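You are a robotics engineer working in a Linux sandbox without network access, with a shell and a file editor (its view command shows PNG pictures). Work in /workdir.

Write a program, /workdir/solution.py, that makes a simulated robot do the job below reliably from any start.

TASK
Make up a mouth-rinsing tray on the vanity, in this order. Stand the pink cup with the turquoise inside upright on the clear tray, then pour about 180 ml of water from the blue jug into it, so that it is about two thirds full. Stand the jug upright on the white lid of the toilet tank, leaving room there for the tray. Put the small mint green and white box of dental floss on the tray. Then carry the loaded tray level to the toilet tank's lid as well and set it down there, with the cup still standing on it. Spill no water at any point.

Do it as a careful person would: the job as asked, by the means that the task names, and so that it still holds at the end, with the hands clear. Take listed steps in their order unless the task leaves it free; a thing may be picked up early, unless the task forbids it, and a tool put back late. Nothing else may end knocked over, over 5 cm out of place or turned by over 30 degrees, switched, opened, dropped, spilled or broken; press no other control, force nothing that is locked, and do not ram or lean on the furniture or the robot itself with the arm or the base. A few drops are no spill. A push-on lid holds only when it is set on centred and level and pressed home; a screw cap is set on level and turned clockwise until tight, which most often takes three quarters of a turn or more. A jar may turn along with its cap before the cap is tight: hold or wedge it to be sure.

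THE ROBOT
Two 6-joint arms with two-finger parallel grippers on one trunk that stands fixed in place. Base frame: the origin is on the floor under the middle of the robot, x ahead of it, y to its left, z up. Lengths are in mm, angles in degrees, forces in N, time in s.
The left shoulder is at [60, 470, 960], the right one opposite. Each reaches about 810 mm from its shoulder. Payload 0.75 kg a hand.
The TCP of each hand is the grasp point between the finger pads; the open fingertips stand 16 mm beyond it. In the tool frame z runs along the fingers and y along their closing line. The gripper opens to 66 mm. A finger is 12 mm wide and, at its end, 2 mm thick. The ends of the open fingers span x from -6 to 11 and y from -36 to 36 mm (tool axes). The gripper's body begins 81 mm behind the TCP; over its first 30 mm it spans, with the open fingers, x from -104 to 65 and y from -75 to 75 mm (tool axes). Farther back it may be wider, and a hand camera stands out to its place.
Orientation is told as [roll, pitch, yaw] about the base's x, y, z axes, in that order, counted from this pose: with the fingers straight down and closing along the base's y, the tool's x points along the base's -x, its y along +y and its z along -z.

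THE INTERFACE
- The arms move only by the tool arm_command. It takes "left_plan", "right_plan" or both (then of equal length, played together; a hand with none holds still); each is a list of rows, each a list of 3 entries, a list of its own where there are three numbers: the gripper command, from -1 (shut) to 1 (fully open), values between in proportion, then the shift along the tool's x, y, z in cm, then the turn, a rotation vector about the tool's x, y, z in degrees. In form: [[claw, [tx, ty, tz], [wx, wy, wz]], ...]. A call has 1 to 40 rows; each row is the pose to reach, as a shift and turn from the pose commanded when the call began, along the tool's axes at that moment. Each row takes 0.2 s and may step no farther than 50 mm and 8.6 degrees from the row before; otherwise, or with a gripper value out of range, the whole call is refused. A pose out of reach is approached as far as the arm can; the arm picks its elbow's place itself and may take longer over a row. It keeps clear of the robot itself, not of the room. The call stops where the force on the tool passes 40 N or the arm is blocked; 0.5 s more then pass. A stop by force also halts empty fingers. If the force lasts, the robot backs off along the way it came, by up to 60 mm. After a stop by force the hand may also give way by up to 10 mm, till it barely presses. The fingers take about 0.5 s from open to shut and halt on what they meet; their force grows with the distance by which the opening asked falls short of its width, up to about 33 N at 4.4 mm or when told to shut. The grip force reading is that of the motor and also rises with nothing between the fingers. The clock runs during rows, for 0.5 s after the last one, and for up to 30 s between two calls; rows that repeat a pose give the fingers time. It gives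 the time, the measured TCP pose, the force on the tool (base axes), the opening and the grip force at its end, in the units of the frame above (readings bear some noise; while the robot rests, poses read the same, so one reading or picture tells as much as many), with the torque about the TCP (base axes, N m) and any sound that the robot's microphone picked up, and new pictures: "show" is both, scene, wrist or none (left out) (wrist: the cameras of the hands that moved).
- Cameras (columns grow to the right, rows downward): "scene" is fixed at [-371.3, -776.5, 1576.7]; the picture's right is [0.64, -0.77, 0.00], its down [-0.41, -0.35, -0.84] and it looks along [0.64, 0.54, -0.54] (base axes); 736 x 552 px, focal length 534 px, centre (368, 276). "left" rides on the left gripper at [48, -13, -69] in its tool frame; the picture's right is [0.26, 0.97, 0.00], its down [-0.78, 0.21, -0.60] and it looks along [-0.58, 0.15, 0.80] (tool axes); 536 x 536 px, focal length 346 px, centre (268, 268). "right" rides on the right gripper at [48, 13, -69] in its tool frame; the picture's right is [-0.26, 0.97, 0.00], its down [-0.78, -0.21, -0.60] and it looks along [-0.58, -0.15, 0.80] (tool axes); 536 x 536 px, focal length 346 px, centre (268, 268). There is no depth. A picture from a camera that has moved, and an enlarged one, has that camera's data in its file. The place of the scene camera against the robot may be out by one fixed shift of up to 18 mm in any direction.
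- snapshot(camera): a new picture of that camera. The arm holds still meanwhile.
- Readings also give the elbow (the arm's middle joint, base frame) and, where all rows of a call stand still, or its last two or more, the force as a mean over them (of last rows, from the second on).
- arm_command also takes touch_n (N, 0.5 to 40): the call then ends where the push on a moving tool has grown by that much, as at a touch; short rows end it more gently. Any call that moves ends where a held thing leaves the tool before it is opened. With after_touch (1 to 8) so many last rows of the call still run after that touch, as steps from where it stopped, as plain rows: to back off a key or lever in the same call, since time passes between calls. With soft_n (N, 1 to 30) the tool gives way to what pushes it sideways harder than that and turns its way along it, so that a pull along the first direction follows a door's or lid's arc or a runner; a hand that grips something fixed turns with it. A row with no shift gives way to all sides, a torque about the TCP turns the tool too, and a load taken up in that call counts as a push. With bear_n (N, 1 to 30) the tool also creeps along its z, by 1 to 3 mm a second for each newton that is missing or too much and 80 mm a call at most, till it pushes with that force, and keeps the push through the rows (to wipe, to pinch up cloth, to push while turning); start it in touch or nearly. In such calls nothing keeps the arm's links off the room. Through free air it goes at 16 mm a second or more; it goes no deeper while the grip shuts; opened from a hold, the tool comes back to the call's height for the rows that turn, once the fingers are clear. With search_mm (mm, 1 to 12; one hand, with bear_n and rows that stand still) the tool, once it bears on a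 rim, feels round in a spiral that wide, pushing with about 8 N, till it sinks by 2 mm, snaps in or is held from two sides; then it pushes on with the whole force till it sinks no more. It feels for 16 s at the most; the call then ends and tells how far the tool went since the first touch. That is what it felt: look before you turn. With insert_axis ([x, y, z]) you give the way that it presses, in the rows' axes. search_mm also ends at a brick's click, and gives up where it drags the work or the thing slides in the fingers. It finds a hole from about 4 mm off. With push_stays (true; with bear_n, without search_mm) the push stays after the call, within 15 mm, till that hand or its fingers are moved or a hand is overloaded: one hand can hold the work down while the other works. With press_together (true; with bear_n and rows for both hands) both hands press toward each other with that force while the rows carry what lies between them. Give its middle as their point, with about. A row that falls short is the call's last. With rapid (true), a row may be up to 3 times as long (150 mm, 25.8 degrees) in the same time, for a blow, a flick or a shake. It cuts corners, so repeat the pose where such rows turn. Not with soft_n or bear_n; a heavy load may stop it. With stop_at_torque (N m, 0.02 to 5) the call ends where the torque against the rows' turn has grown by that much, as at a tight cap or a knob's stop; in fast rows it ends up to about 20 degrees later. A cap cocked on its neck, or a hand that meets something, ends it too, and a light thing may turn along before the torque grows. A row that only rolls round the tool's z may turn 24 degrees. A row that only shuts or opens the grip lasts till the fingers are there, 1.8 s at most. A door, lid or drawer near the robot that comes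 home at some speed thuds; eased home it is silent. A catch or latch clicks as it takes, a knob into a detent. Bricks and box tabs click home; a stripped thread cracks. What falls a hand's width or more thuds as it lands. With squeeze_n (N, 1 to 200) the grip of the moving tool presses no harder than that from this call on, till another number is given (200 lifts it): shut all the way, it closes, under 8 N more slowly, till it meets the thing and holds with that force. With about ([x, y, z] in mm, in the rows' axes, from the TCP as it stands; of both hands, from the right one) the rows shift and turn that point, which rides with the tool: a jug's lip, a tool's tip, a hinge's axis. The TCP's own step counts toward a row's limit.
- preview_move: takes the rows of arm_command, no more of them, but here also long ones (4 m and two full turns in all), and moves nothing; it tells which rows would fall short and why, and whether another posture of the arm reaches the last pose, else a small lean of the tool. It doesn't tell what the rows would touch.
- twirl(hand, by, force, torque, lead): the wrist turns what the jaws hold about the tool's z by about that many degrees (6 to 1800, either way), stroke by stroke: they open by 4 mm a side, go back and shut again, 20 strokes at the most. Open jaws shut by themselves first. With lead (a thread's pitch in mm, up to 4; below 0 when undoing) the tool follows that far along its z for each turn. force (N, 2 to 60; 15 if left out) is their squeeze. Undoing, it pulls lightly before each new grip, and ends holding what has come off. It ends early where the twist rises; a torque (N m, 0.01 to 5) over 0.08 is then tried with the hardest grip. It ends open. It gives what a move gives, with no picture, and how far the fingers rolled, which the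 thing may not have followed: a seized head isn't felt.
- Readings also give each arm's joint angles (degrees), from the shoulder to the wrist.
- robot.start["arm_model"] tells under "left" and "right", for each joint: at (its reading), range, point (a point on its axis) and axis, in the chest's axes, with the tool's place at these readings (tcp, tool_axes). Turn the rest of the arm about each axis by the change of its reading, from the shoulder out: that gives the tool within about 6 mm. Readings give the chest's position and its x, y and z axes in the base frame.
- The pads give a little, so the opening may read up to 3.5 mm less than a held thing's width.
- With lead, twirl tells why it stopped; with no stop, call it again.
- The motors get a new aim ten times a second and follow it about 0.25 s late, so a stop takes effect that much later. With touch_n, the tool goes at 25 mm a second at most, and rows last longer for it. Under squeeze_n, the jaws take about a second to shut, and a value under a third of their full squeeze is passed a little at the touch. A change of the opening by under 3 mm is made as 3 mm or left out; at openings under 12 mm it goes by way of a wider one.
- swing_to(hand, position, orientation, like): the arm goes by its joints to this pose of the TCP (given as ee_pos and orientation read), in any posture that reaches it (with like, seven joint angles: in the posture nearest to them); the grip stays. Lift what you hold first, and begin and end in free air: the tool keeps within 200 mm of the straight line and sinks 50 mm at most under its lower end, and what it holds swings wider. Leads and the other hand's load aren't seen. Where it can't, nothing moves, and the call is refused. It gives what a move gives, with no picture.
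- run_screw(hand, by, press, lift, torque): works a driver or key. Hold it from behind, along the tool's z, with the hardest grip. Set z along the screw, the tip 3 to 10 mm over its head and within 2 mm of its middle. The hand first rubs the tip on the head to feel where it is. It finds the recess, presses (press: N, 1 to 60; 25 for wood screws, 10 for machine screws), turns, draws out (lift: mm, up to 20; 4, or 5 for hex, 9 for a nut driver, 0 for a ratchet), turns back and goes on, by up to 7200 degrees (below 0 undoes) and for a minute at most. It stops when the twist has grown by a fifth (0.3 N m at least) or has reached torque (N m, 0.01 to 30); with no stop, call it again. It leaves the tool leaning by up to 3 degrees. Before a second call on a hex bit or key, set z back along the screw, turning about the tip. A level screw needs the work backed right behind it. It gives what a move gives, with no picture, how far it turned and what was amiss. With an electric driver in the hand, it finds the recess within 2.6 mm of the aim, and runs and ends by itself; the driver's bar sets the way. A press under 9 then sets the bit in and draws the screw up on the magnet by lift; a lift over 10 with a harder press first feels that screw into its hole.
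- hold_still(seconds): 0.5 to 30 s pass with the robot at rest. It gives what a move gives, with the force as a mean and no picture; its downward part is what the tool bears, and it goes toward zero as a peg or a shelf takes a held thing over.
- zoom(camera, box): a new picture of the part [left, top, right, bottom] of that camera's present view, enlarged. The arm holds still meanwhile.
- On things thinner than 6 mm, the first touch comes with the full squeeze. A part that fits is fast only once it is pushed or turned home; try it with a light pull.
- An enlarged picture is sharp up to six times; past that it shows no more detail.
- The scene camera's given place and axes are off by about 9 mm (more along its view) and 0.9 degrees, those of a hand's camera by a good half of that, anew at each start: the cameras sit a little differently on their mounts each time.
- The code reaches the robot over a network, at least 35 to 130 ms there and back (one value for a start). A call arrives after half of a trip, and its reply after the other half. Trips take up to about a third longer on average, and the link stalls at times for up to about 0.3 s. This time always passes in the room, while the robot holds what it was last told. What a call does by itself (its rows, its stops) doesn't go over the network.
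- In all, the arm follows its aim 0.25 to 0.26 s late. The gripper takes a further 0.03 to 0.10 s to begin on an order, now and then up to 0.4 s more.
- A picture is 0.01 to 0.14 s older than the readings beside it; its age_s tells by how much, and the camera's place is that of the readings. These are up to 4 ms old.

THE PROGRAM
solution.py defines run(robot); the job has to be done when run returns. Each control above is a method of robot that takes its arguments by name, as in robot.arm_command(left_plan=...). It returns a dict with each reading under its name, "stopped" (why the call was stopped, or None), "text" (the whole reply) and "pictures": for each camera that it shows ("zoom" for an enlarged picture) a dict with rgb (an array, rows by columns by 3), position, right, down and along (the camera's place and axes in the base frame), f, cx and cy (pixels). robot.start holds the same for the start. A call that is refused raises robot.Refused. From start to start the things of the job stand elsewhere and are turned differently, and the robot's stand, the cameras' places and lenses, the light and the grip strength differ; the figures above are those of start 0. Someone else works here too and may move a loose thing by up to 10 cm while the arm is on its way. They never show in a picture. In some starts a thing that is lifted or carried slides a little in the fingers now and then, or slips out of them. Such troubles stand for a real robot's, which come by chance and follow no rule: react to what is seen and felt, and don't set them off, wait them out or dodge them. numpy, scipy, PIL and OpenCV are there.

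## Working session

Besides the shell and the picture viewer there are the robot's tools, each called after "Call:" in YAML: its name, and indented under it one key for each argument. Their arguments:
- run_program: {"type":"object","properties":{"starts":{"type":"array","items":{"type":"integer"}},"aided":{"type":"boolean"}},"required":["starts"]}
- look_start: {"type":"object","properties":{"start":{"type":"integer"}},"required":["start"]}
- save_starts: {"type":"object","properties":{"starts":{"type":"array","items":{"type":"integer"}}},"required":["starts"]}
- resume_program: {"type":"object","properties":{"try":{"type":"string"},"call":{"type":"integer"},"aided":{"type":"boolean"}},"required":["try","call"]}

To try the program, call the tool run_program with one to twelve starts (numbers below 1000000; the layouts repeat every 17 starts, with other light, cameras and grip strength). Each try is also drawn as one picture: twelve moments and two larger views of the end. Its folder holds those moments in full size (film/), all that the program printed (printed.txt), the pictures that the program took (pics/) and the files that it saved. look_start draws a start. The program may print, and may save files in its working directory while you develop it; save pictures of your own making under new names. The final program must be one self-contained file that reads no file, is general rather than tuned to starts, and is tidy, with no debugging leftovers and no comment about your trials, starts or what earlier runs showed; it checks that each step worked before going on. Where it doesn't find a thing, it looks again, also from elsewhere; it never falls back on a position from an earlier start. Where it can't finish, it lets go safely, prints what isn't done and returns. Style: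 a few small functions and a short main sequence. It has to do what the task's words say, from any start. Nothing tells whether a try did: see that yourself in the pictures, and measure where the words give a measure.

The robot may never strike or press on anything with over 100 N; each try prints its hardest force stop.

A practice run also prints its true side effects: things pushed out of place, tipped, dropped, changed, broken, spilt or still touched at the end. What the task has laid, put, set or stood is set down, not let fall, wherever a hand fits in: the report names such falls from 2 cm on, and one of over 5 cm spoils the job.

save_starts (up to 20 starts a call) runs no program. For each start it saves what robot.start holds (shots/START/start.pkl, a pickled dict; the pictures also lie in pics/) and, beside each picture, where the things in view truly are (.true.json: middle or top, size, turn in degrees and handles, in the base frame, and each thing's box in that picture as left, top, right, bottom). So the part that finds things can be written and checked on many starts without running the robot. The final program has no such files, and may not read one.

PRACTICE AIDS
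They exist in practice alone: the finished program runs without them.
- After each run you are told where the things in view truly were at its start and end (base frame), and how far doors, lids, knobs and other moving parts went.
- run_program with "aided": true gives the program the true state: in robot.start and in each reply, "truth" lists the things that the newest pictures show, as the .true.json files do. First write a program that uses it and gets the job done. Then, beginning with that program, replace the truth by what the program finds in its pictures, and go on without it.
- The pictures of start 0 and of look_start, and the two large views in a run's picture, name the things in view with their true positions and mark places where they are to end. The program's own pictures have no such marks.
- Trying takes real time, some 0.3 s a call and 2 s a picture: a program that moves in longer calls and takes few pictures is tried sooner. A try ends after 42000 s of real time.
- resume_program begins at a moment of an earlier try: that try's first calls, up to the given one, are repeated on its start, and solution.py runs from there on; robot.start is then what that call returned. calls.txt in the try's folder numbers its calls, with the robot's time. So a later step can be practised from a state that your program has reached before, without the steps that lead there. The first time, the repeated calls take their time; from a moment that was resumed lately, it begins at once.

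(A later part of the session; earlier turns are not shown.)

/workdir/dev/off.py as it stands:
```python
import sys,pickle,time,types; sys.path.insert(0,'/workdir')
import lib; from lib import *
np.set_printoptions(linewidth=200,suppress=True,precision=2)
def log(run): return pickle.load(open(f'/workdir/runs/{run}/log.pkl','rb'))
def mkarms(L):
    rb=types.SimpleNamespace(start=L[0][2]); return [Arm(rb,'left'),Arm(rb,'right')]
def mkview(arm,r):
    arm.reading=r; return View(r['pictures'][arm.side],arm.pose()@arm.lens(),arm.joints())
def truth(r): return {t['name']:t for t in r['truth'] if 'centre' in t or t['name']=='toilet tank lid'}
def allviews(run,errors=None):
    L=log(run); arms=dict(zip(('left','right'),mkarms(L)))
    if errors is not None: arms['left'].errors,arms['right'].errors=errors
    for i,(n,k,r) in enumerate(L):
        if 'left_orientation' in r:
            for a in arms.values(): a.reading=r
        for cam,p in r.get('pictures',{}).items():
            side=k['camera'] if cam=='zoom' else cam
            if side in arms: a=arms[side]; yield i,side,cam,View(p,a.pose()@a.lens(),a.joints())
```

```bash
cd /workdir; ls runs/038_start7004; cat runs/038_start7004/calls.txt | tail -70 | cut -c1-200
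```

```text
calls.txt
film
film.png
pics
printed.txt
solution.py
216 604.8 s arm_command
217 605.5 s arm_command
218 605.6 s snapshot
219 614.6 s arm_command
220 619.6 s arm_command
221 619.6 s snapshot
222 628.4 s arm_command
223 633.1 s arm_command
224 633.2 s snapshot
225 636.5 s arm_command
226 636.6 s snapshot
227 645.4 s arm_command
228 651.7 s arm_command
229 651.8 s snapshot
230 658.2 s arm_command
231 662.4 s arm_command
232 662.5 s snapshot
233 667.2 s arm_command
234 667.2 s snapshot
235 676.1 s arm_command
236 679.5 s arm_command
237 679.5 s snapshot
238 685.9 s arm_command
239 686.0 s snapshot
240 694.7 s arm_command
241 699.0 s arm_command
242 699.1 s snapshot
243 703.6 s arm_command
244 703.7 s snapshot
245 712.4 s arm_command
246 714.5 s arm_command
247 714.6 s snapshot
248 724.4 s arm_command
249 726.5 s arm_command
250 726.6 s snapshot
251 728.8 s arm_command
252 731.0 s arm_command
253 731.0 s snapshot
254 733.1 s arm_command
255 734.8 s arm_command
256 736.4 s arm_command
257 738.1 s arm_command
258 740.7 s arm_command
259 745.1 s arm_command
260 745.2 s snapshot
261 747.3 s arm_command
262 749.1 s arm_command
263 749.2 s snapshot
264 750.5 s arm_command
265 754.7 s arm_command
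266 762.1 s arm_command
267 765.4 s arm_command
268 766.8 s arm_command
269 768.1 s arm_command
270 769.3 s arm_command
271 770.4 s arm_command
272 771.2 s arm_command
273 773.0 s arm_command
274 775.5 s arm_command
275 777.3 s arm_command
276 781.3 s arm_command
277 781.4 s snapshot
278 788.9 s arm_command
279 789.0 s snapshot
280 792.6 s arm_command
281 792.7 s snapshot
282 801.4 s arm_command
283 803.3 s arm_command
284 803.4 s snapshot
285 809.9 s arm_command
```

View /workdir/runs/038_start7004/film.png

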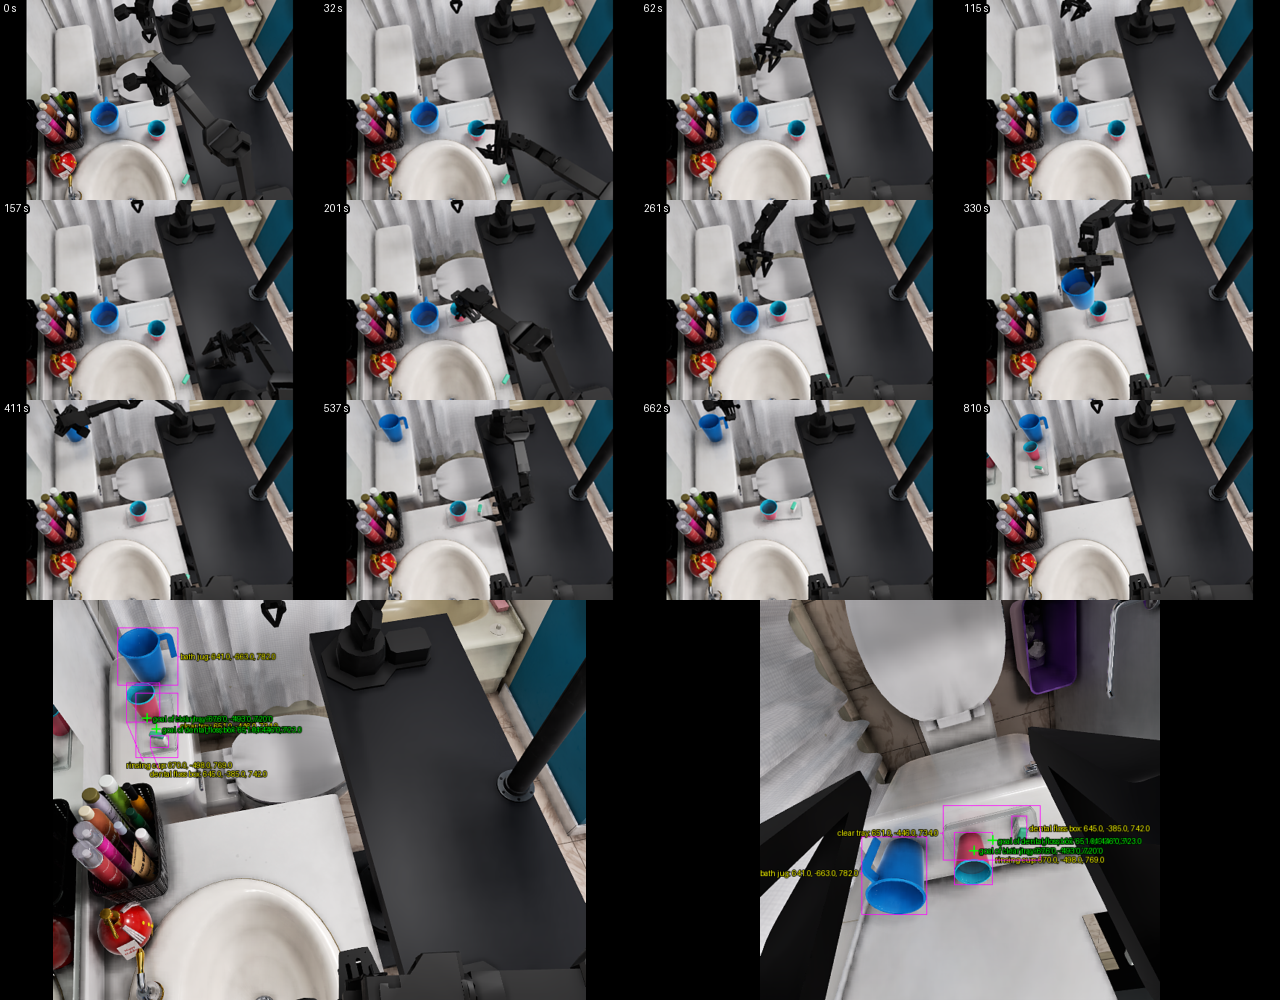

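```bash
cd /workdir && cat dev/t_show.py; ls runs/038_start7004/pics | grep png | tr '\n' ' '; sed -n 150,216p runs/038_start7004/calls.txt | awk '{printf "%s:%s:%s ", $1,$2,substr($4,1,4)}'
```

```text
from off import *
# usage: cols scale run:call ...
ims=[]; cols,sc=int(sys.argv[1]),float(sys.argv[2]); cache={}
for s in sys.argv[3:]:
    run,cs=s.split(':'); L=cache.setdefault(run,None) or log(run); cache={run:L}
    for c in cs.split(','):
        for p in L[int(c)][2].get('pictures',{}).values():
            im=np.ascontiguousarray(p['rgb'][:536,:536]); cv2.putText(im,f'{run[4:]} {c}',(10,28),0,.8,(255,0,0),2); ims.append(im)
while len(ims)%cols: ims.append(0*ims[0])
M=np.vstack([np.hstack(ims[k:k+cols]) for k in range(0,len(ims),cols)])
cv2.imwrite('/workdir/pics/m.png',cv2.resize(M[...,::-1],None,fx=sc,fy=sc,interpolation=cv2.INTER_AREA))
000_left.png 000_right.png 000_scene.png 001_left.png 002_right.png 006_left.png 009_left.png 011_left.png 016_left.png 018_left.png 021_left.png 025_right.png 028_right.png 031_right.png 036_right.png 038_right.png 041_right.png 044_right.png 046_right.png 050_right.png 053_right.png 057_right.png 061_left.png 064_left.png 066_left.png 070_left.png 076_right.png 078_right.png 096_left.png 098_left.png 103_right.png 107_right.png 109_right.png 111_right.png 115_right.png 118_right.png 121_right.png 127_left.png 134_left.png 139_left.png 141_left.png 143_left.png 146_left.png 148_left.png 150_left.png 154_left.png 156_left.png 172_right.png 176_right.png 178_right.png 181_left.png 185_left.png 191_right.png 195_right.png 212_left.png 215_left.png 220_right.png 224_right.png 226_right.png 229_right.png 231_right.png 234_right.png 243_left.png 246_left.png 255_right.png 258_right.png 261_left.png 265_left.png 267_left.png 270_left.png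 274_right.png 276_right.png 279_right.png 281_right.png 285_right.png 287_right.png 290_right.png 293_right.png 296_right.png 304_left.png 307_left.png 322_right.png 324_right.png 326_right.png 329_right.png 150:433.0:arm_ 151:433.1:snap 152:435.5:arm_ 153:436.2:arm_ 154:439.0:arm_ 155:441.5:arm_ 156:446.6:arm_ 157:446.7:snap 158:455.4:arm_ 159:457.4:arm_ 160:457.4:snap 161:466.9:arm_ 162:469.1:arm_ 163:475.3:arm_ 164:477.2:arm_ 165:478.6:arm_ 166:480.0:arm_ 167:481.1:arm_ 168:482.3:arm_ 169:483.4:arm_ 170:484.6:arm_ 171:485.5:arm_ 172:487.3:arm_ 173:489.8:arm_ 174:491.6:arm_ 175:493.7:arm_ 176:493.8:snap 177:502.5:arm_ 178:507.6:arm_ 179:507.7:snap 180:516.4:arm_ 181:519.5:arm_ 182:523.9:arm_ 183:524.0:snap 184:532.9:arm_ 185:537.4:arm_ 186:537.5:snap 187:540.8:arm_ 188:540.9:snap 189:549.5:arm_ 190:551.3:arm_ 191:551.4:snap 192:555.6:arm_ 193:555.6:snap 194:557.5:arm_ 195:559.6:arm_ 196:559.7:snap 197:561.7:arm_ 198:562.6:arm_ 199:564.2:arm_ 200:565.8:arm_ 201:567.3:arm_ 202:569.9:arm_ 203:574.4:arm_ 204:574.4:snap 205:576.5:arm_ 206:578.6:arm_ 207:578.6:snap 208:580.0:arm_ 209:584.0:arm_ 210:586.5:arm_ 211:588.2:arm_ 212:590.8:arm_ 213:592.7:arm_ 214:596.1:arm_ 215:596.1:snap 216:604.8:arm_ 
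```

```bash
cd /workdir && cat > dev/mm.py <<'P'
import sys,cv2,numpy as np,glob
cols,sc=int(sys.argv[1]),float(sys.argv[2]); ims=[]
for s in sys.argv[3:]:
    run,cs=s.split(':')
    for c in cs.split(','):
        for f in glob.glob(f'/workdir/runs/{run}/pics/{int(c):03d}_*.png'):
            im=cv2.imread(f)[:536,:536].copy(); cv2.putText(im,f'{run[4:]} {c}',(10,28),0,.8,(0,0,255),2); ims.append(im)
while len(ims)%cols: ims.append(0*ims[0])
M=np.vstack([np.hstack(ims[k:k+cols]) for k in range(0,len(ims),cols)])
cv2.imwrite('/workdir/pics/m.png',cv2.resize(M,None,fx=sc,fy=sc,interpolation=cv2.INTER_AREA))
P
python3 dev/mm.py 4 0.7 038_start7004:156,243,246,255,258,304,307,324
```

```text
(no output)
```

View /workdir/pics/m.png

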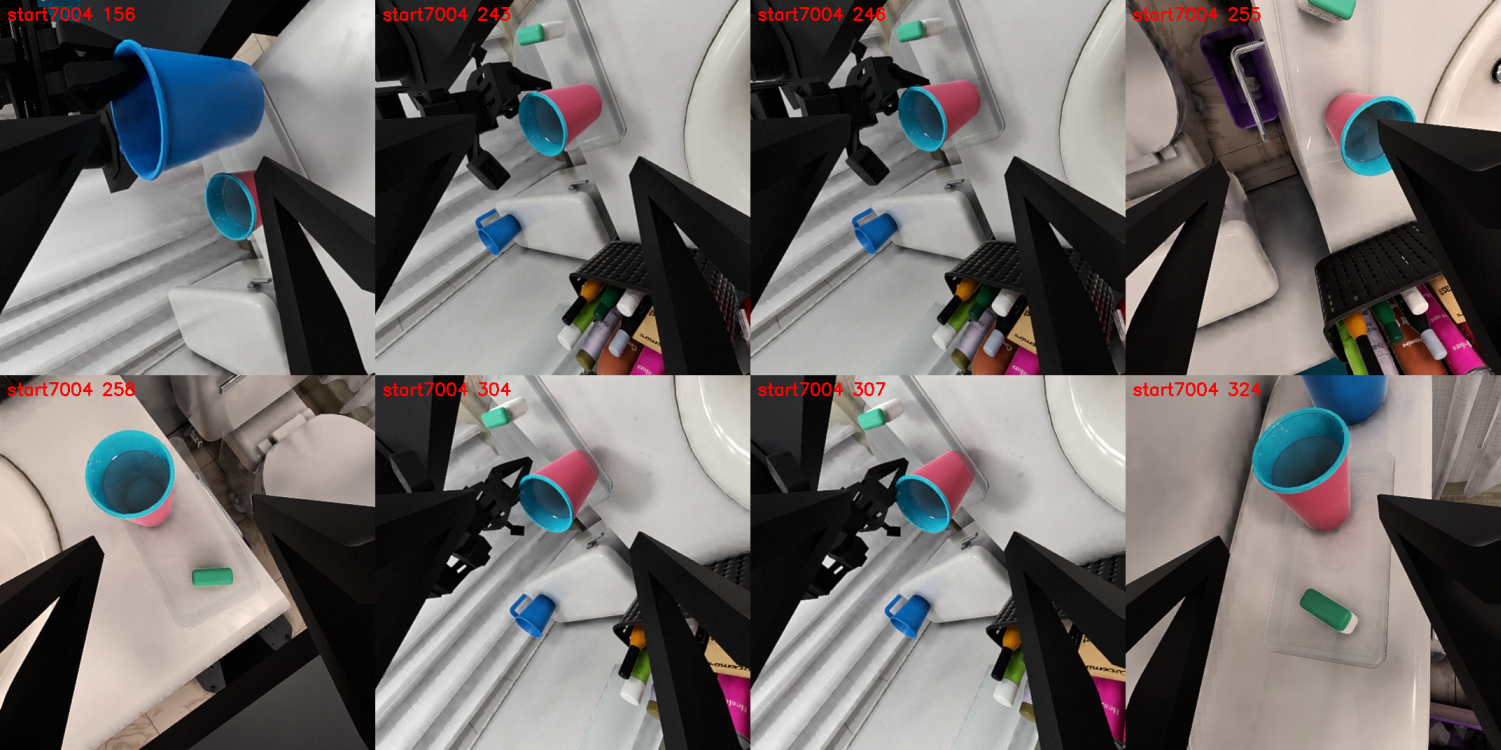

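```bash
cd /workdir && cat > dev/ends.sh <<'P'
#!/bin/bash
a=(); for r in "$@"; do c=$(ls /workdir/runs/$r/pics | grep png | tail -4 | head -2 | cut -c1-3 | tr '\n' ','); a+=("$r:${c%,}"); done
python3 /workdir/dev/mm.py 4 0.7 "${a[@]}"
P
chmod +x dev/ends.sh; dev/ends.sh 038_start7001 038_start7002 038_start7003
```

```text
(no output)
```

View /workdir/pics/m.png

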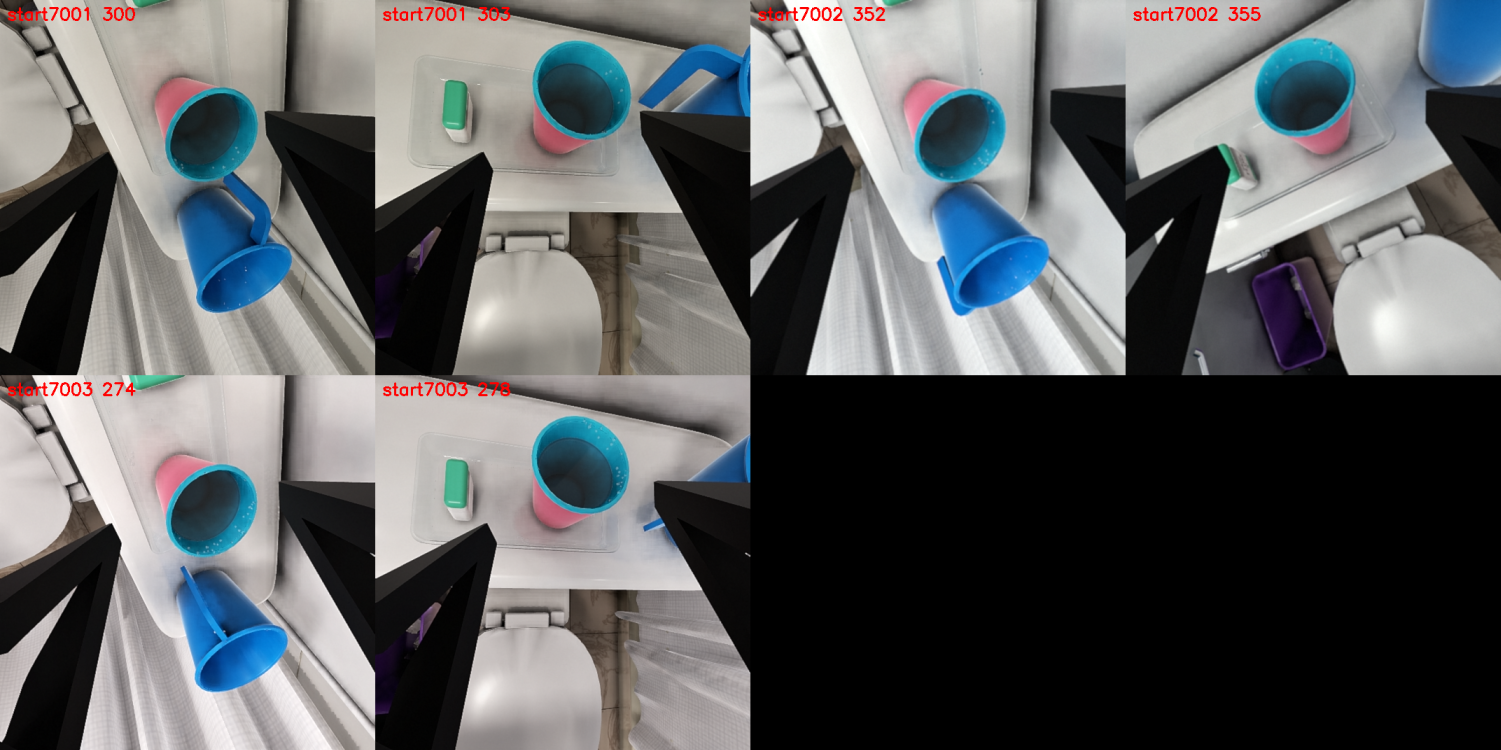

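Call:
run_program:
  starts: [7005,7006,7007,7008,7009,7010]

```text
start 7005: the program ran to its end; ended at 1115 s after 356 calls; force stops 0; side effects: none; picture: runs/039_start7005/film.png
truly, at the start (base frame, mm): rinsing cup middle [313.0, 99.0, 825.0], turned -13.0 degrees; clear tray top [330.0, -20.0, 783.0], turned 0.0 degrees; bath jug middle [500.0, -20.0, 843.0], turned 180.0 degrees; toilet tank lid top [676.0, -493.0, 720.0], turned -90.0 degrees; dental floss box middle [252.0, 318.0, 798.0], turned 123.0 degrees; clear tray middle [330.0, -20.0, 794.0], turned 0.0 degrees; floss box lid middle [252.0, 318.0, 822.0], turned to -0.0 degrees (shut 0.0, open 140.0); argan oil bottle cap middle [666.0, -108.0, 941.0], turned -90.0 degrees; aloe gel bottle cap middle [702.0, -119.0, 967.0], turned -90.0 degrees; tea tree oil bottle cap middle [670.0, -64.0, 924.0], turned -90.0 degrees; argan oil bottle middle [666.0, -108.0, 872.0], turned -90.0 degrees; nail remover bottle cap middle [656.0, -19.0, 906.0], turned -90.0 degrees; serum bottle cap middle [687.0, -21.0, 947.0], turned -90.0 degrees; micellar water bottle cap middle [735.0, -94.0, 975.0], turned -90.0 degrees; aloe gel bottle middle [702.0, -119.0, 880.0], turned -90.0 degrees; tea tree oil bottle middle [670.0, -64.0, 856.0], turned -90.0 degrees
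truly, at the end (base frame, mm): rinsing cup middle [642.0, -491.0, 769.0], turned -108.0 degrees; clear tray top [652.0, -447.0, 723.0], turned -91.0 degrees; bath jug middle [655.0, -646.0, 782.0], turned 85.0 degrees; toilet tank lid top [676.0, -493.0, 720.0], turned -90.0 degrees; dental floss box middle [648.0, -384.0, 742.0], turned -1.0 degrees; clear tray middle [652.0, -447.0, 734.0], turned -91.0 degrees
truly, parts that move: floss box lid turns from 0 (shut) to 140 (open) degrees: -0 at the start, -0 to -0 on the way, -0 at the end; body mist can button slides from 0 (shut) to 3 (open) mm: -0 at the start, -0 to -0 on the way, -0 at the end; basin cold tap turns from 0 (shut) to 80 (open) degrees: 0 at the start, 0 to 0 on the way, 0 at the end; soap dispenser pump slides from 0 (shut) to 14 (open) mm: -0 at the start, -0 to -0 on the way, -0 at the end; pop-up drain rod slides from 0 (shut) to 30 (open) mm: -0 at the start, -0 to -0 on the way, -0 at the end; basin hot tap turns from 0 (shut) to 80 (open) degrees: 0 at the start, 0 to 0 on the way, 0 at the end; basin stopper slides from 0 (shut) to 10 (open) mm: 0 at the start, 0 to 0 on the way, 0 at the end; flush lever turns from 0 (shut) to 35 (open) degrees: -0 at the start, -0 to -0 on the way, -0 at the end
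Trouble: the right arm was stopped: stopped in row 16 (right hand): the held thing left the tool; the commanded pose is now the measured one
Trouble: the cup is not where it was seen
Done, with 176 ml in the cup.

start 7006: the program ran to its end; ended at 717 s after 241 calls; force stops 0; side effects: none; picture: runs/039_start7006/film.png
truly, at the start (base frame, mm): rinsing cup middle [271.0, 169.0, 825.0], turned 48.0 degrees; clear tray top [290.0, -47.0, 783.0], turned -168.0 degrees; bath jug middle [519.0, -13.0, 843.0], turned 77.0 degrees; toilet tank lid top [676.0, -493.0, 720.0], turned -90.0 degrees; dental floss box middle [263.0, 295.0, 798.0], turned 135.0 degrees; clear tray middle [290.0, -47.0, 794.0], turned -168.0 degrees; floss box lid middle [263.0, 295.0, 822.0], turned to -0.0 degrees (shut 0.0, open 140.0); nail remover bottle cap middle [656.0, -19.0, 906.0], turned -90.0 degrees; serum bottle cap middle [687.0, -21.0, 947.0], turned -90.0 degrees; tea tree oil bottle cap middle [670.0, -64.0, 924.0], turned -90.0 degrees; face wash tube middle [663.0, 42.0, 869.0], turned -98.0 degrees; argan oil bottle cap middle [666.0, -108.0, 941.0], turned -90.0 degrees
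truly, at the end (base frame, mm): rinsing cup middle [666.0, -404.0, 769.0], turned 97.0 degrees; clear tray top [655.0, -444.0, 723.0], turned -91.0 degrees; bath jug middle [667.0, -643.0, 782.0], turned 32.0 degrees; toilet tank lid top [676.0, -493.0, 720.0], turned -90.0 degrees; dental floss box middle [655.0, -505.0, 742.0], turned -20.0 degrees; clear tray middle [655.0, -444.0, 734.0], turned -91.0 degrees
truly, parts that move: floss box lid turns from 0 (shut) to 140 (open) degrees: -0 at the start, -0 to -0 on the way, -0 at the end; body mist can button slides from 0 (shut) to 3 (open) mm: -0 at the start, -0 to -0 on the way, -0 at the end; basin cold tap turns from 0 (shut) to 80 (open) degrees: 0 at the start, 0 to 0 on the way, 0 at the end; soap dispenser pump slides from 0 (shut) to 14 (open) mm: -0 at the start, -0 to -0 on the way, -0 at the end; pop-up drain rod slides from 0 (shut) to 30 (open) mm: -0 at the start, -0 to -0 on the way, -0 at the end; basin hot tap turns from 0 (shut) to 80 (open) degrees: 0 at the start, 0 to 0 on the way, 0 at the end; basin stopper slides from 0 (shut) to 10 (open) mm: 0 at the start, 0 to 0 on the way, 0 at the end; flush lever turns from 0 (shut) to 35 (open) degrees: -0 at the start, -0 to -0 on the way, -0 at the end
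Done, with 173 ml in the cup.

start 7007: the program ran to its end; ended at 720 s after 240 calls; force stops 0; side effects: none; picture: runs/039_start7007/film.png
truly, at the start (base frame, mm): rinsing cup middle [271.0, 178.0, 825.0], turned -5.0 degrees; clear tray top [296.0, -46.0, 783.0], turned -179.0 degrees; bath jug middle [500.0, -20.0, 843.0], turned 180.0 degrees; toilet tank lid top [676.0, -493.0, 720.0], turned -90.0 degrees; dental floss box middle [353.0, 105.0, 798.0], turned -122.0 degrees; clear tray middle [296.0, -46.0, 794.0], turned -179.0 degrees; floss box lid middle [353.0, 105.0, 822.0], turned to -0.0 degrees (shut 0.0, open 140.0); nail remover bottle cap middle [656.0, -19.0, 906.0], turned -90.0 degrees; serum bottle cap middle [687.0, -21.0, 947.0], turned -90.0 degrees; tea tree oil bottle cap middle [670.0, -64.0, 924.0], turned -90.0 degrees; argan oil bottle cap middle [666.0, -108.0, 941.0], turned -90.0 degrees; face wash tube middle [663.0, 42.0, 869.0], turned -98.0 degrees; nail remover bottle middle [656.0, -19.0, 847.0], turned -90.0 degrees; body mist can cap middle [726.0, 55.0, 1011.0], turned -110.0 degrees; body mist can button middle [726.0, 55.0, 1011.0], slid to -0.0 (shut 0.0, open 3.0); body mist can cap middle [728.0, 12.0, 1006.0], turned -110.0 degrees
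truly, at the end (base frame, mm): rinsing cup middle [654.0, -477.0, 769.0], turned 4.0 degrees; clear tray top [652.0, -443.0, 723.0], turned 89.0 degrees; bath jug middle [643.0, -634.0, 782.0], turned 108.0 degrees; toilet tank lid top [676.0, -493.0, 720.0], turned -90.0 degrees; dental floss box middle [647.0, -381.0, 742.0], turned 0.0 degrees; clear tray middle [652.0, -443.0, 734.0], turned 89.0 degrees
truly, parts that move: floss box lid turns from 0 (shut) to 140 (open) degrees: -0 at the start, -0 to -0 on the way, -0 at the end; body mist can button slides from 0 (shut) to 3 (open) mm: -0 at the start, -0 to -0 on the way, -0 at the end; basin cold tap turns from 0 (shut) to 80 (open) degrees: 0 at the start, 0 to 0 on the way, 0 at the end; basin stopper slides from 0 (shut) to 10 (open) mm: 0 at the start, 0 to 0 on the way, 0 at the end; soap dispenser pump slides from 0 (shut) to 14 (open) mm: -0 at the start, -0 to -0 on the way, -0 at the end; pop-up drain rod slides from 0 (shut) to 30 (open) mm: -0 at the start, -0 to -0 on the way, -0 at the end; basin hot tap turns from 0 (shut) to 80 (open) degrees: 0 at the start, 0 to 0 on the way, 0 at the end; outlet test button slides from 0 (shut) to 2 (open) mm: -0 at the start, -0 to -0 on the way, -0 at the end
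Done, with 184 ml in the cup.

start 7008: the program ran to its end; ended at 703 s after 234 calls; force stops 0; side effects: none; picture: runs/039_start7008/film.png
truly, at the start (base frame, mm): rinsing cup middle [268.0, 137.0, 825.0], turned -96.0 degrees; clear tray top [330.0, 30.0, 783.0], turned 0.0 degrees; bath jug middle [518.0, 27.0, 843.0], turned 86.0 degrees; toilet tank lid top [676.0, -443.0, 720.0], turned -90.0 degrees; dental floss box middle [312.0, 218.0, 798.0], turned -98.0 degrees; clear tray middle [330.0, 30.0, 794.0], turned 0.0 degrees; floss box lid middle [312.0, 218.0, 822.0], turned to -0.0 degrees (shut 0.0, open 140.0); argan oil bottle cap middle [666.0, -58.0, 941.0], turned -90.0 degrees; nail remover bottle cap middle [656.0, 31.0, 906.0], turned -90.0 degrees; tea tree oil bottle cap middle [670.0, -14.0, 924.0], turned -90.0 degrees; serum bottle cap middle [687.0, 29.0, 947.0], turned -90.0 degrees; aloe gel bottle cap middle [702.0, -69.0, 967.0], turned -90.0 degrees
truly, at the end (base frame, mm): rinsing cup middle [653.0, -430.0, 769.0], turned 136.0 degrees; clear tray top [649.0, -393.0, 723.0], turned -90.0 degrees; bath jug middle [665.0, -588.0, 782.0], turned 52.0 degrees; toilet tank lid top [676.0, -443.0, 720.0], turned -90.0 degrees; dental floss box middle [647.0, -332.0, 742.0], turned -179.0 degrees; clear tray middle [649.0, -393.0, 734.0], turned -90.0 degrees
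truly, parts that move: floss box lid turns from 0 (shut) to 140 (open) degrees: -0 at the start, -0 to -0 on the way, -0 at the end; body mist can button slides from 0 (shut) to 3 (open) mm: -0 at the start, -0 to -0 on the way, -0 at the end; basin cold tap turns from 0 (shut) to 80 (open) degrees: 0 at the start, 0 to 0 on the way, 0 at the end; soap dispenser pump slides from 0 (shut) to 14 (open) mm: -0 at the start, -0 to -0 on the way, -0 at the end; pop-up drain rod slides from 0 (shut) to 30 (open) mm: -0 at the start, -0 to -0 on the way, -0 at the end; basin hot tap turns from 0 (shut) to 80 (open) degrees: 0 at the start, 0 to 0 on the way, 0 at the end; basin stopper slides from 0 (shut) to 10 (open) mm: 0 at the start, 0 to 0 on the way, 0 at the end; flush lever turns from 0 (shut) to 35 (open) degrees: -0 at the start, -0 to -0 on the way, -0 at the end
Done, with 165 ml in the cup.

start 7009: the program ran to its end; ended at 669 s after 233 calls; force stops 0; side effects: none; picture: runs/039_start7009/film.png
truly, at the start (base frame, mm): rinsing cup middle [301.0, 124.0, 825.0], turned -164.0 degrees; clear tray top [330.0, -20.0, 783.0], turned 0.0 degrees; bath jug middle [500.0, -20.0, 843.0], turned 180.0 degrees; toilet tank lid top [676.0, -493.0, 720.0], turned -90.0 degrees; dental floss box middle [234.0, 279.0, 798.0], turned 107.0 degrees; clear tray middle [330.0, -20.0, 794.0], turned 0.0 degrees; floss box lid middle [234.0, 279.0, 822.0], turned to -0.0 degrees (shut 0.0, open 140.0); argan oil bottle cap middle [666.0, -108.0, 941.0], turned -90.0 degrees; aloe gel bottle cap middle [702.0, -119.0, 967.0], turned -90.0 degrees; tea tree oil bottle cap middle [670.0, -64.0, 924.0], turned -90.0 degrees; argan oil bottle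 middle [666.0, -108.0, 872.0], turned -90.0 degrees; nail remover bottle cap middle [656.0, -19.0, 906.0], turned -90.0 degrees; serum bottle cap middle [687.0, -21.0, 947.0], turned -90.0 degrees; aloe gel bottle middle [702.0, -119.0, 880.0], turned -90.0 degrees; micellar water bottle cap middle [735.0, -94.0, 975.0], turned -90.0 degrees; tea tree oil bottle middle [670.0, -64.0, 856.0], turned -90.0 degrees
truly, at the end (base frame, mm): rinsing cup middle [654.0, -481.0, 769.0], turned -15.0 degrees; clear tray top [654.0, -445.0, 723.0], turned -90.0 degrees; bath jug middle [640.0, -636.0, 782.0], turned 119.0 degrees; toilet tank lid top [676.0, -493.0, 720.0], turned -90.0 degrees; dental floss box middle [650.0, -384.0, 742.0], turned 0.0 degrees; clear tray middle [654.0, -445.0, 734.0], turned -90.0 degrees; lotion bottle cap middle [343.0, 654.0, 965.0], turned 125.0 degrees; eye wash bottle cap middle [405.0, 636.0, 961.0], turned -90.0 degrees; hair oil bottle cap middle [388.0, 669.0, 963.0], turned -90.0 degrees; toothbrush middle [264.0, 637.0, 874.0], turned -166.0 degrees; deodorant stick cap middle [293.0, 692.0, 939.0], turned -40.0 degrees; lotion bottle middle [343.0, 654.0, 877.0], turned 125.0 degrees; deodorant stick cap middle [329.0, 717.0, 945.0], turned -28.0 degrees; eye wash bottle middle [405.0, 636.0, 875.0], turned -90.0 degrees; hairbrush middle [427.0, 689.0, 884.0], turned -101.0 degrees; hair oil bottle middle [388.0, 669.0, 881.0], turned -90.0 degrees
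truly, parts that move: floss box lid turns from 0 (shut) to 140 (open) degrees: -0 at the start, -0 to -0 on the way, -0 at the end; body mist can button slides from 0 (shut) to 3 (open) mm: -0 at the start, -0 to -0 on the way, -0 at the end; basin cold tap turns from 0 (shut) to 80 (open) degrees: 0 at the start, 0 to 0 on the way, 0 at the end; soap dispenser pump slides from 0 (shut) to 14 (open) mm: -0 at the start, -0 to -0 on the way, -0 at the end; pop-up drain rod slides from 0 (shut) to 30 (open) mm: -0 at the start, -0 to -0 on the way, -0 at the end; basin hot tap turns from 0 (shut) to 80 (open) degrees: 0 at the start, 0 to 0 on the way, 0 at the end; basin stopper slides from 0 (shut) to 10 (open) mm: 0 at the start, 0 to 0 on the way, 0 at the end; flush lever turns from 0 (shut) to 35 (open) degrees: -0 at the start, -0 to -0 on the way, -0 at the end
Done, with 182 ml in the cup.

start 7010: the program ran to its end; ended at 681 s after 233 calls; force stops 0; side effects: none; picture: runs/039_start7010/film.png
truly, at the start (base frame, mm): rinsing cup middle [260.0, 90.0, 825.0], turned -90.0 degrees; clear tray top [330.0, -20.0, 783.0], turned 0.0 degrees; bath jug middle [500.0, -20.0, 843.0], turned 180.0 degrees; toilet tank lid top [676.0, -493.0, 720.0], turned -90.0 degrees; dental floss box middle [228.0, 254.0, 798.0], turned 58.0 degrees; clear tray middle [330.0, -20.0, 794.0], turned 0.0 degrees; floss box lid middle [228.0, 254.0, 822.0], turned to -0.0 degrees (shut 0.0, open 140.0); argan oil bottle cap middle [666.0, -108.0, 941.0], turned -90.0 degrees; tea tree oil bottle cap middle [670.0, -64.0, 924.0], turned -90.0 degrees; aloe gel bottle cap middle [702.0, -119.0, 967.0], turned -90.0 degrees; nail remover bottle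 cap middle [656.0, -19.0, 906.0], turned -90.0 degrees; argan oil bottle middle [666.0, -108.0, 872.0], turned -90.0 degrees; serum bottle cap middle [687.0, -22.0, 947.0], turned -90.0 degrees; face wash tube middle [663.0, 42.0, 869.0], turned -98.0 degrees; tea tree oil bottle middle [670.0, -64.0, 856.0], turned -90.0 degrees; micellar water bottle cap middle [735.0, -94.0, 975.0], turned -90.0 degrees
truly, at the end (base frame, mm): rinsing cup middle [654.0, -475.0, 769.0], turned 124.0 degrees; clear tray top [651.0, -439.0, 723.0], turned -90.0 degrees; bath jug middle [638.0, -633.0, 782.0], turned 122.0 degrees; toilet tank lid top [676.0, -493.0, 720.0], turned -90.0 degrees; dental floss box middle [649.0, -377.0, 742.0], turned 180.0 degrees; clear tray middle [651.0, -439.0, 734.0], turned -90.0 degrees
truly, parts that move: floss box lid turns from 0 (shut) to 140 (open) degrees: -0 at the start, -0 to -0 on the way, -0 at the end; body mist can button slides from 0 (shut) to 3 (open) mm: -0 at the start, -0 to -0 on the way, -0 at the end; basin cold tap turns from 0 (shut) to 80 (open) degrees: 0 at the start, 0 to 0 on the way, 0 at the end; soap dispenser pump slides from 0 (shut) to 14 (open) mm: -0 at the start, -0 to -0 on the way, -0 at the end; pop-up drain rod slides from 0 (shut) to 30 (open) mm: -0 at the start, -0 to -0 on the way, -0 at the end; basin stopper slides from 0 (shut) to 10 (open) mm: 0 at the start, 0 to 0 on the way, 0 at the end; flush lever turns from 0 (shut) to 35 (open) degrees: -0 at the start, -0 to -0 on the way, -0 at the end
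Done, with 184 ml in the cup.
```

```bash
cd /workdir; cmp solution.py dev/final.py && cmp solution.py runs/039_start7005/solution.py && echo same; dev/ends.sh 039_start7005 039_start7006 039_start7007 039_start7008 039_start7009 039_start7010; cp pics/m.png pics/ends039.png; ls runs/039_start7005/pics | grep png | tr '\n' ' '; echo; ls runs/038_start7002/pics | grep png | tr '\n' ' '
```

```text
same
000_left.png 000_right.png 000_scene.png 001_left.png 002_right.png 006_left.png 008_left.png 011_left.png 016_left.png 018_left.png 021_left.png 025_right.png 028_right.png 031_right.png 036_right.png 039_right.png 042_right.png 046_right.png 049_right.png 053_right.png 056_right.png 060_right.png 065_left.png 068_left.png 070_left.png 074_left.png 080_right.png 084_right.png 102_left.png 105_left.png 110_right.png 113_right.png 116_right.png 118_right.png 122_right.png 126_right.png 129_right.png 136_left.png 144_right.png 147_right.png 149_right.png 153_right.png 155_right.png 159_left.png 162_left.png 164_left.png 168_left.png 171_right.png 175_right.png 177_right.png 179_right.png 184_right.png 186_right.png 189_right.png 192_right.png 202_left.png 208_left.png 214_left.png 229_right.png 232_right.png 236_left.png 240_left.png 242_left.png 245_left.png 249_right.png 251_right.png 253_right.png 255_right.png 260_right.png 262_right.png 265_right.png 268_right.png 274_left.png 279_left.png 284_left.png 286_left.png 288_left.png 290_left.png 292_left.png 294_left.png 299_left.png 301_left.png 316_right.png 319_right.png 321_right.png 325_left.png 328_left.png 333_right.png 336_right.png 352_left.png 355_left.png 358_right.png 362_right.png 364_right.png 367_right.png 369_right.png 372_right.png 380_left.png 383_left.png 397_right.png 400_right.png 402_right.png 406_right.png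 
000_left.png 000_right.png 000_scene.png 001_left.png 002_right.png 006_left.png 008_left.png 011_left.png 015_left.png 018_left.png 021_left.png 025_right.png 028_right.png 030_right.png 034_right.png 037_right.png 040_right.png 044_right.png 049_right.png 052_right.png 054_right.png 059_right.png 064_left.png 067_left.png 069_left.png 073_left.png 079_right.png 083_right.png 102_left.png 106_left.png 110_right.png 113_right.png 116_right.png 119_right.png 122_right.png 126_left.png 129_left.png 134_right.png 151_right.png 154_right.png 157_right.png 160_right.png 163_right.png 168_left.png 176_left.png 180_left.png 182_left.png 185_left.png 187_left.png 189_left.png 191_left.png 199_left.png 202_left.png 217_right.png 219_right.png 222_right.png 226_left.png 229_left.png 235_right.png 238_right.png 255_left.png 259_left.png 262_right.png 265_right.png 267_right.png 271_right.png 273_right.png 276_right.png 281_right.png 285_right.png 289_left.png 292_left.png 294_left.png 299_left.png 303_right.png 305_right.png 309_right.png 311_right.png 314_right.png 316_right.png 320_right.png 323_right.png 326_right.png 333_left.png 336_left.png 352_right.png 355_right.png 357_right.png 361_right.png 
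```

View /workdir/pics/ends039.png

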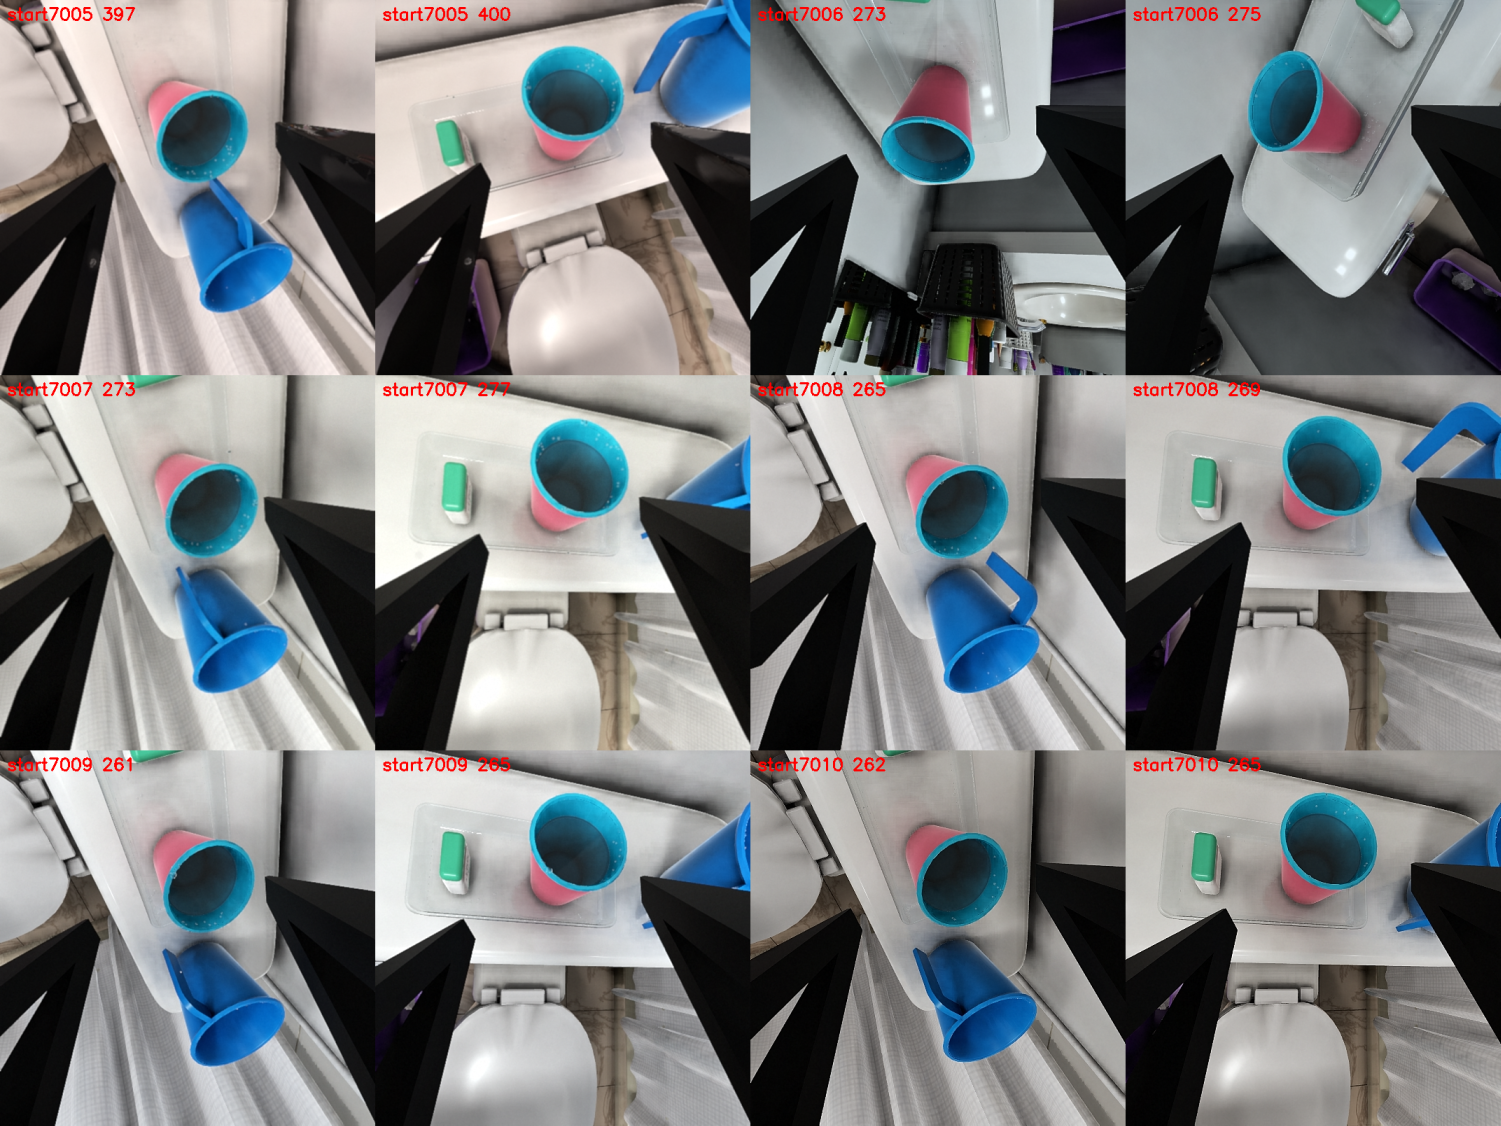

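View /workdir/runs/039_start7005/film.png

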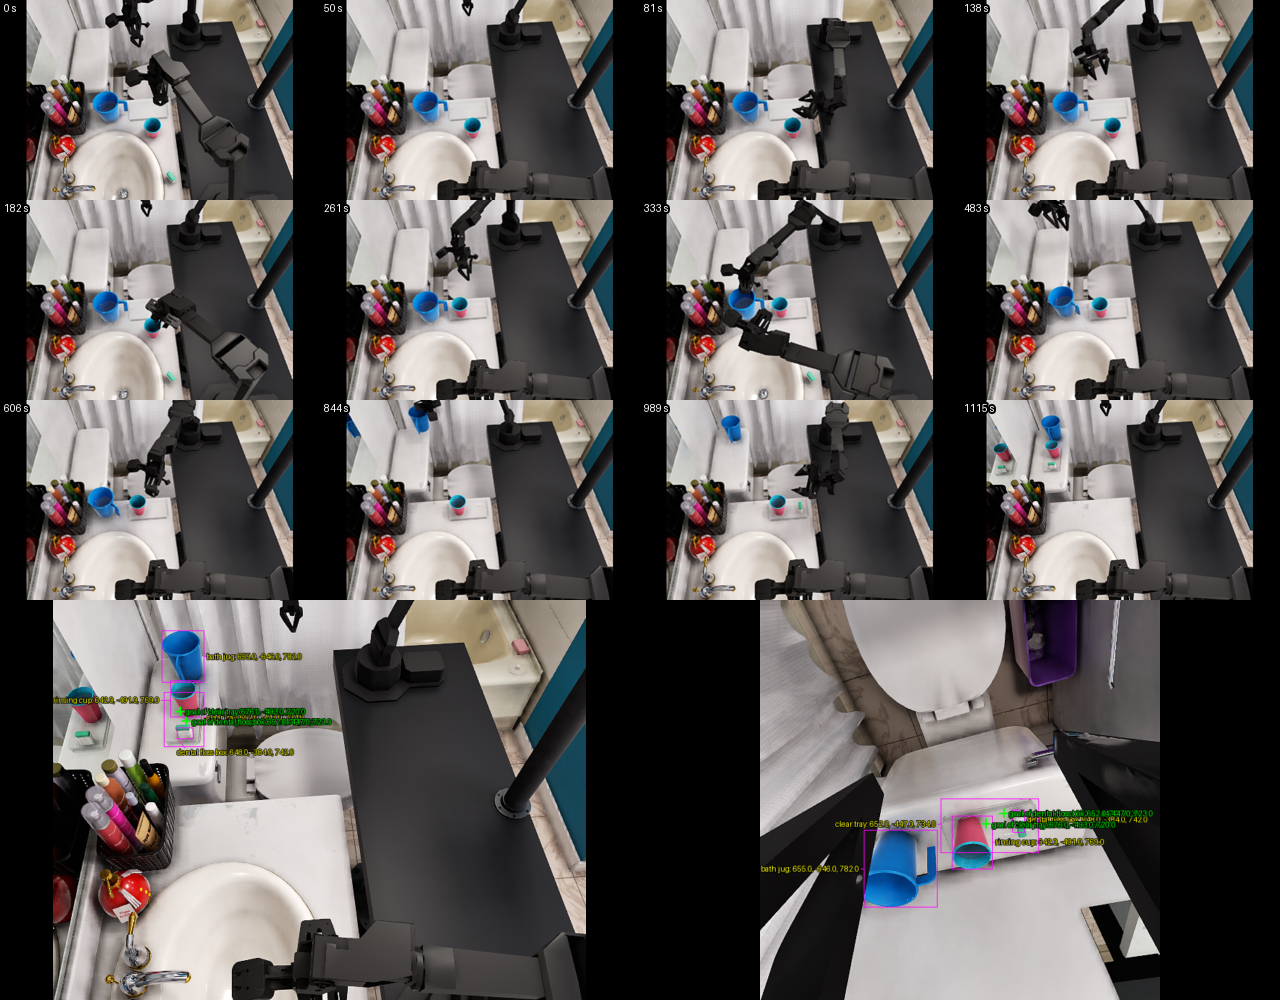

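```bash
cd /workdir && python3 dev/mm.py 4 0.85 039_start7005:136,144,147,149,171,175,202,208,214,229,232,236; ls runs/039_start7005/film; sed -n 108,135p runs/039_start7005/calls.txt | awk '{printf "%s:%s:%s ", $1,$2,substr($4,1,4)}'
```

```text
00_0s.png
01_50s.png
02_81s.png
03_138s.png
04_182s.png
05_261s.png
06_333s.png
07_483s.png
08_606s.png
09_844s.png
10_989s.png
11_1115s.png
108:342.2:arm_ 109:344.0:arm_ 110:346.6:arm_ 111:348.4:arm_ 112:353.8:arm_ 113:353.8:snap 114:362.6:arm_ 115:365.4:arm_ 116:365.5:snap 117:369.3:arm_ 118:369.4:snap 119:378.2:arm_ 120:384.8:arm_ 121:385.0:snap 122:389.1:arm_ 123:389.2:snap 124:397.4:arm_ 125:402.2:arm_ 126:402.3:snap 127:411.3:arm_ 128:416.9:arm_ 129:416.9:snap 130:423.0:arm_ 131:423.1:snap 132:431.9:arm_ 133:435.3:arm_ 134:435.3:snap 135:442.5:arm_ 
```

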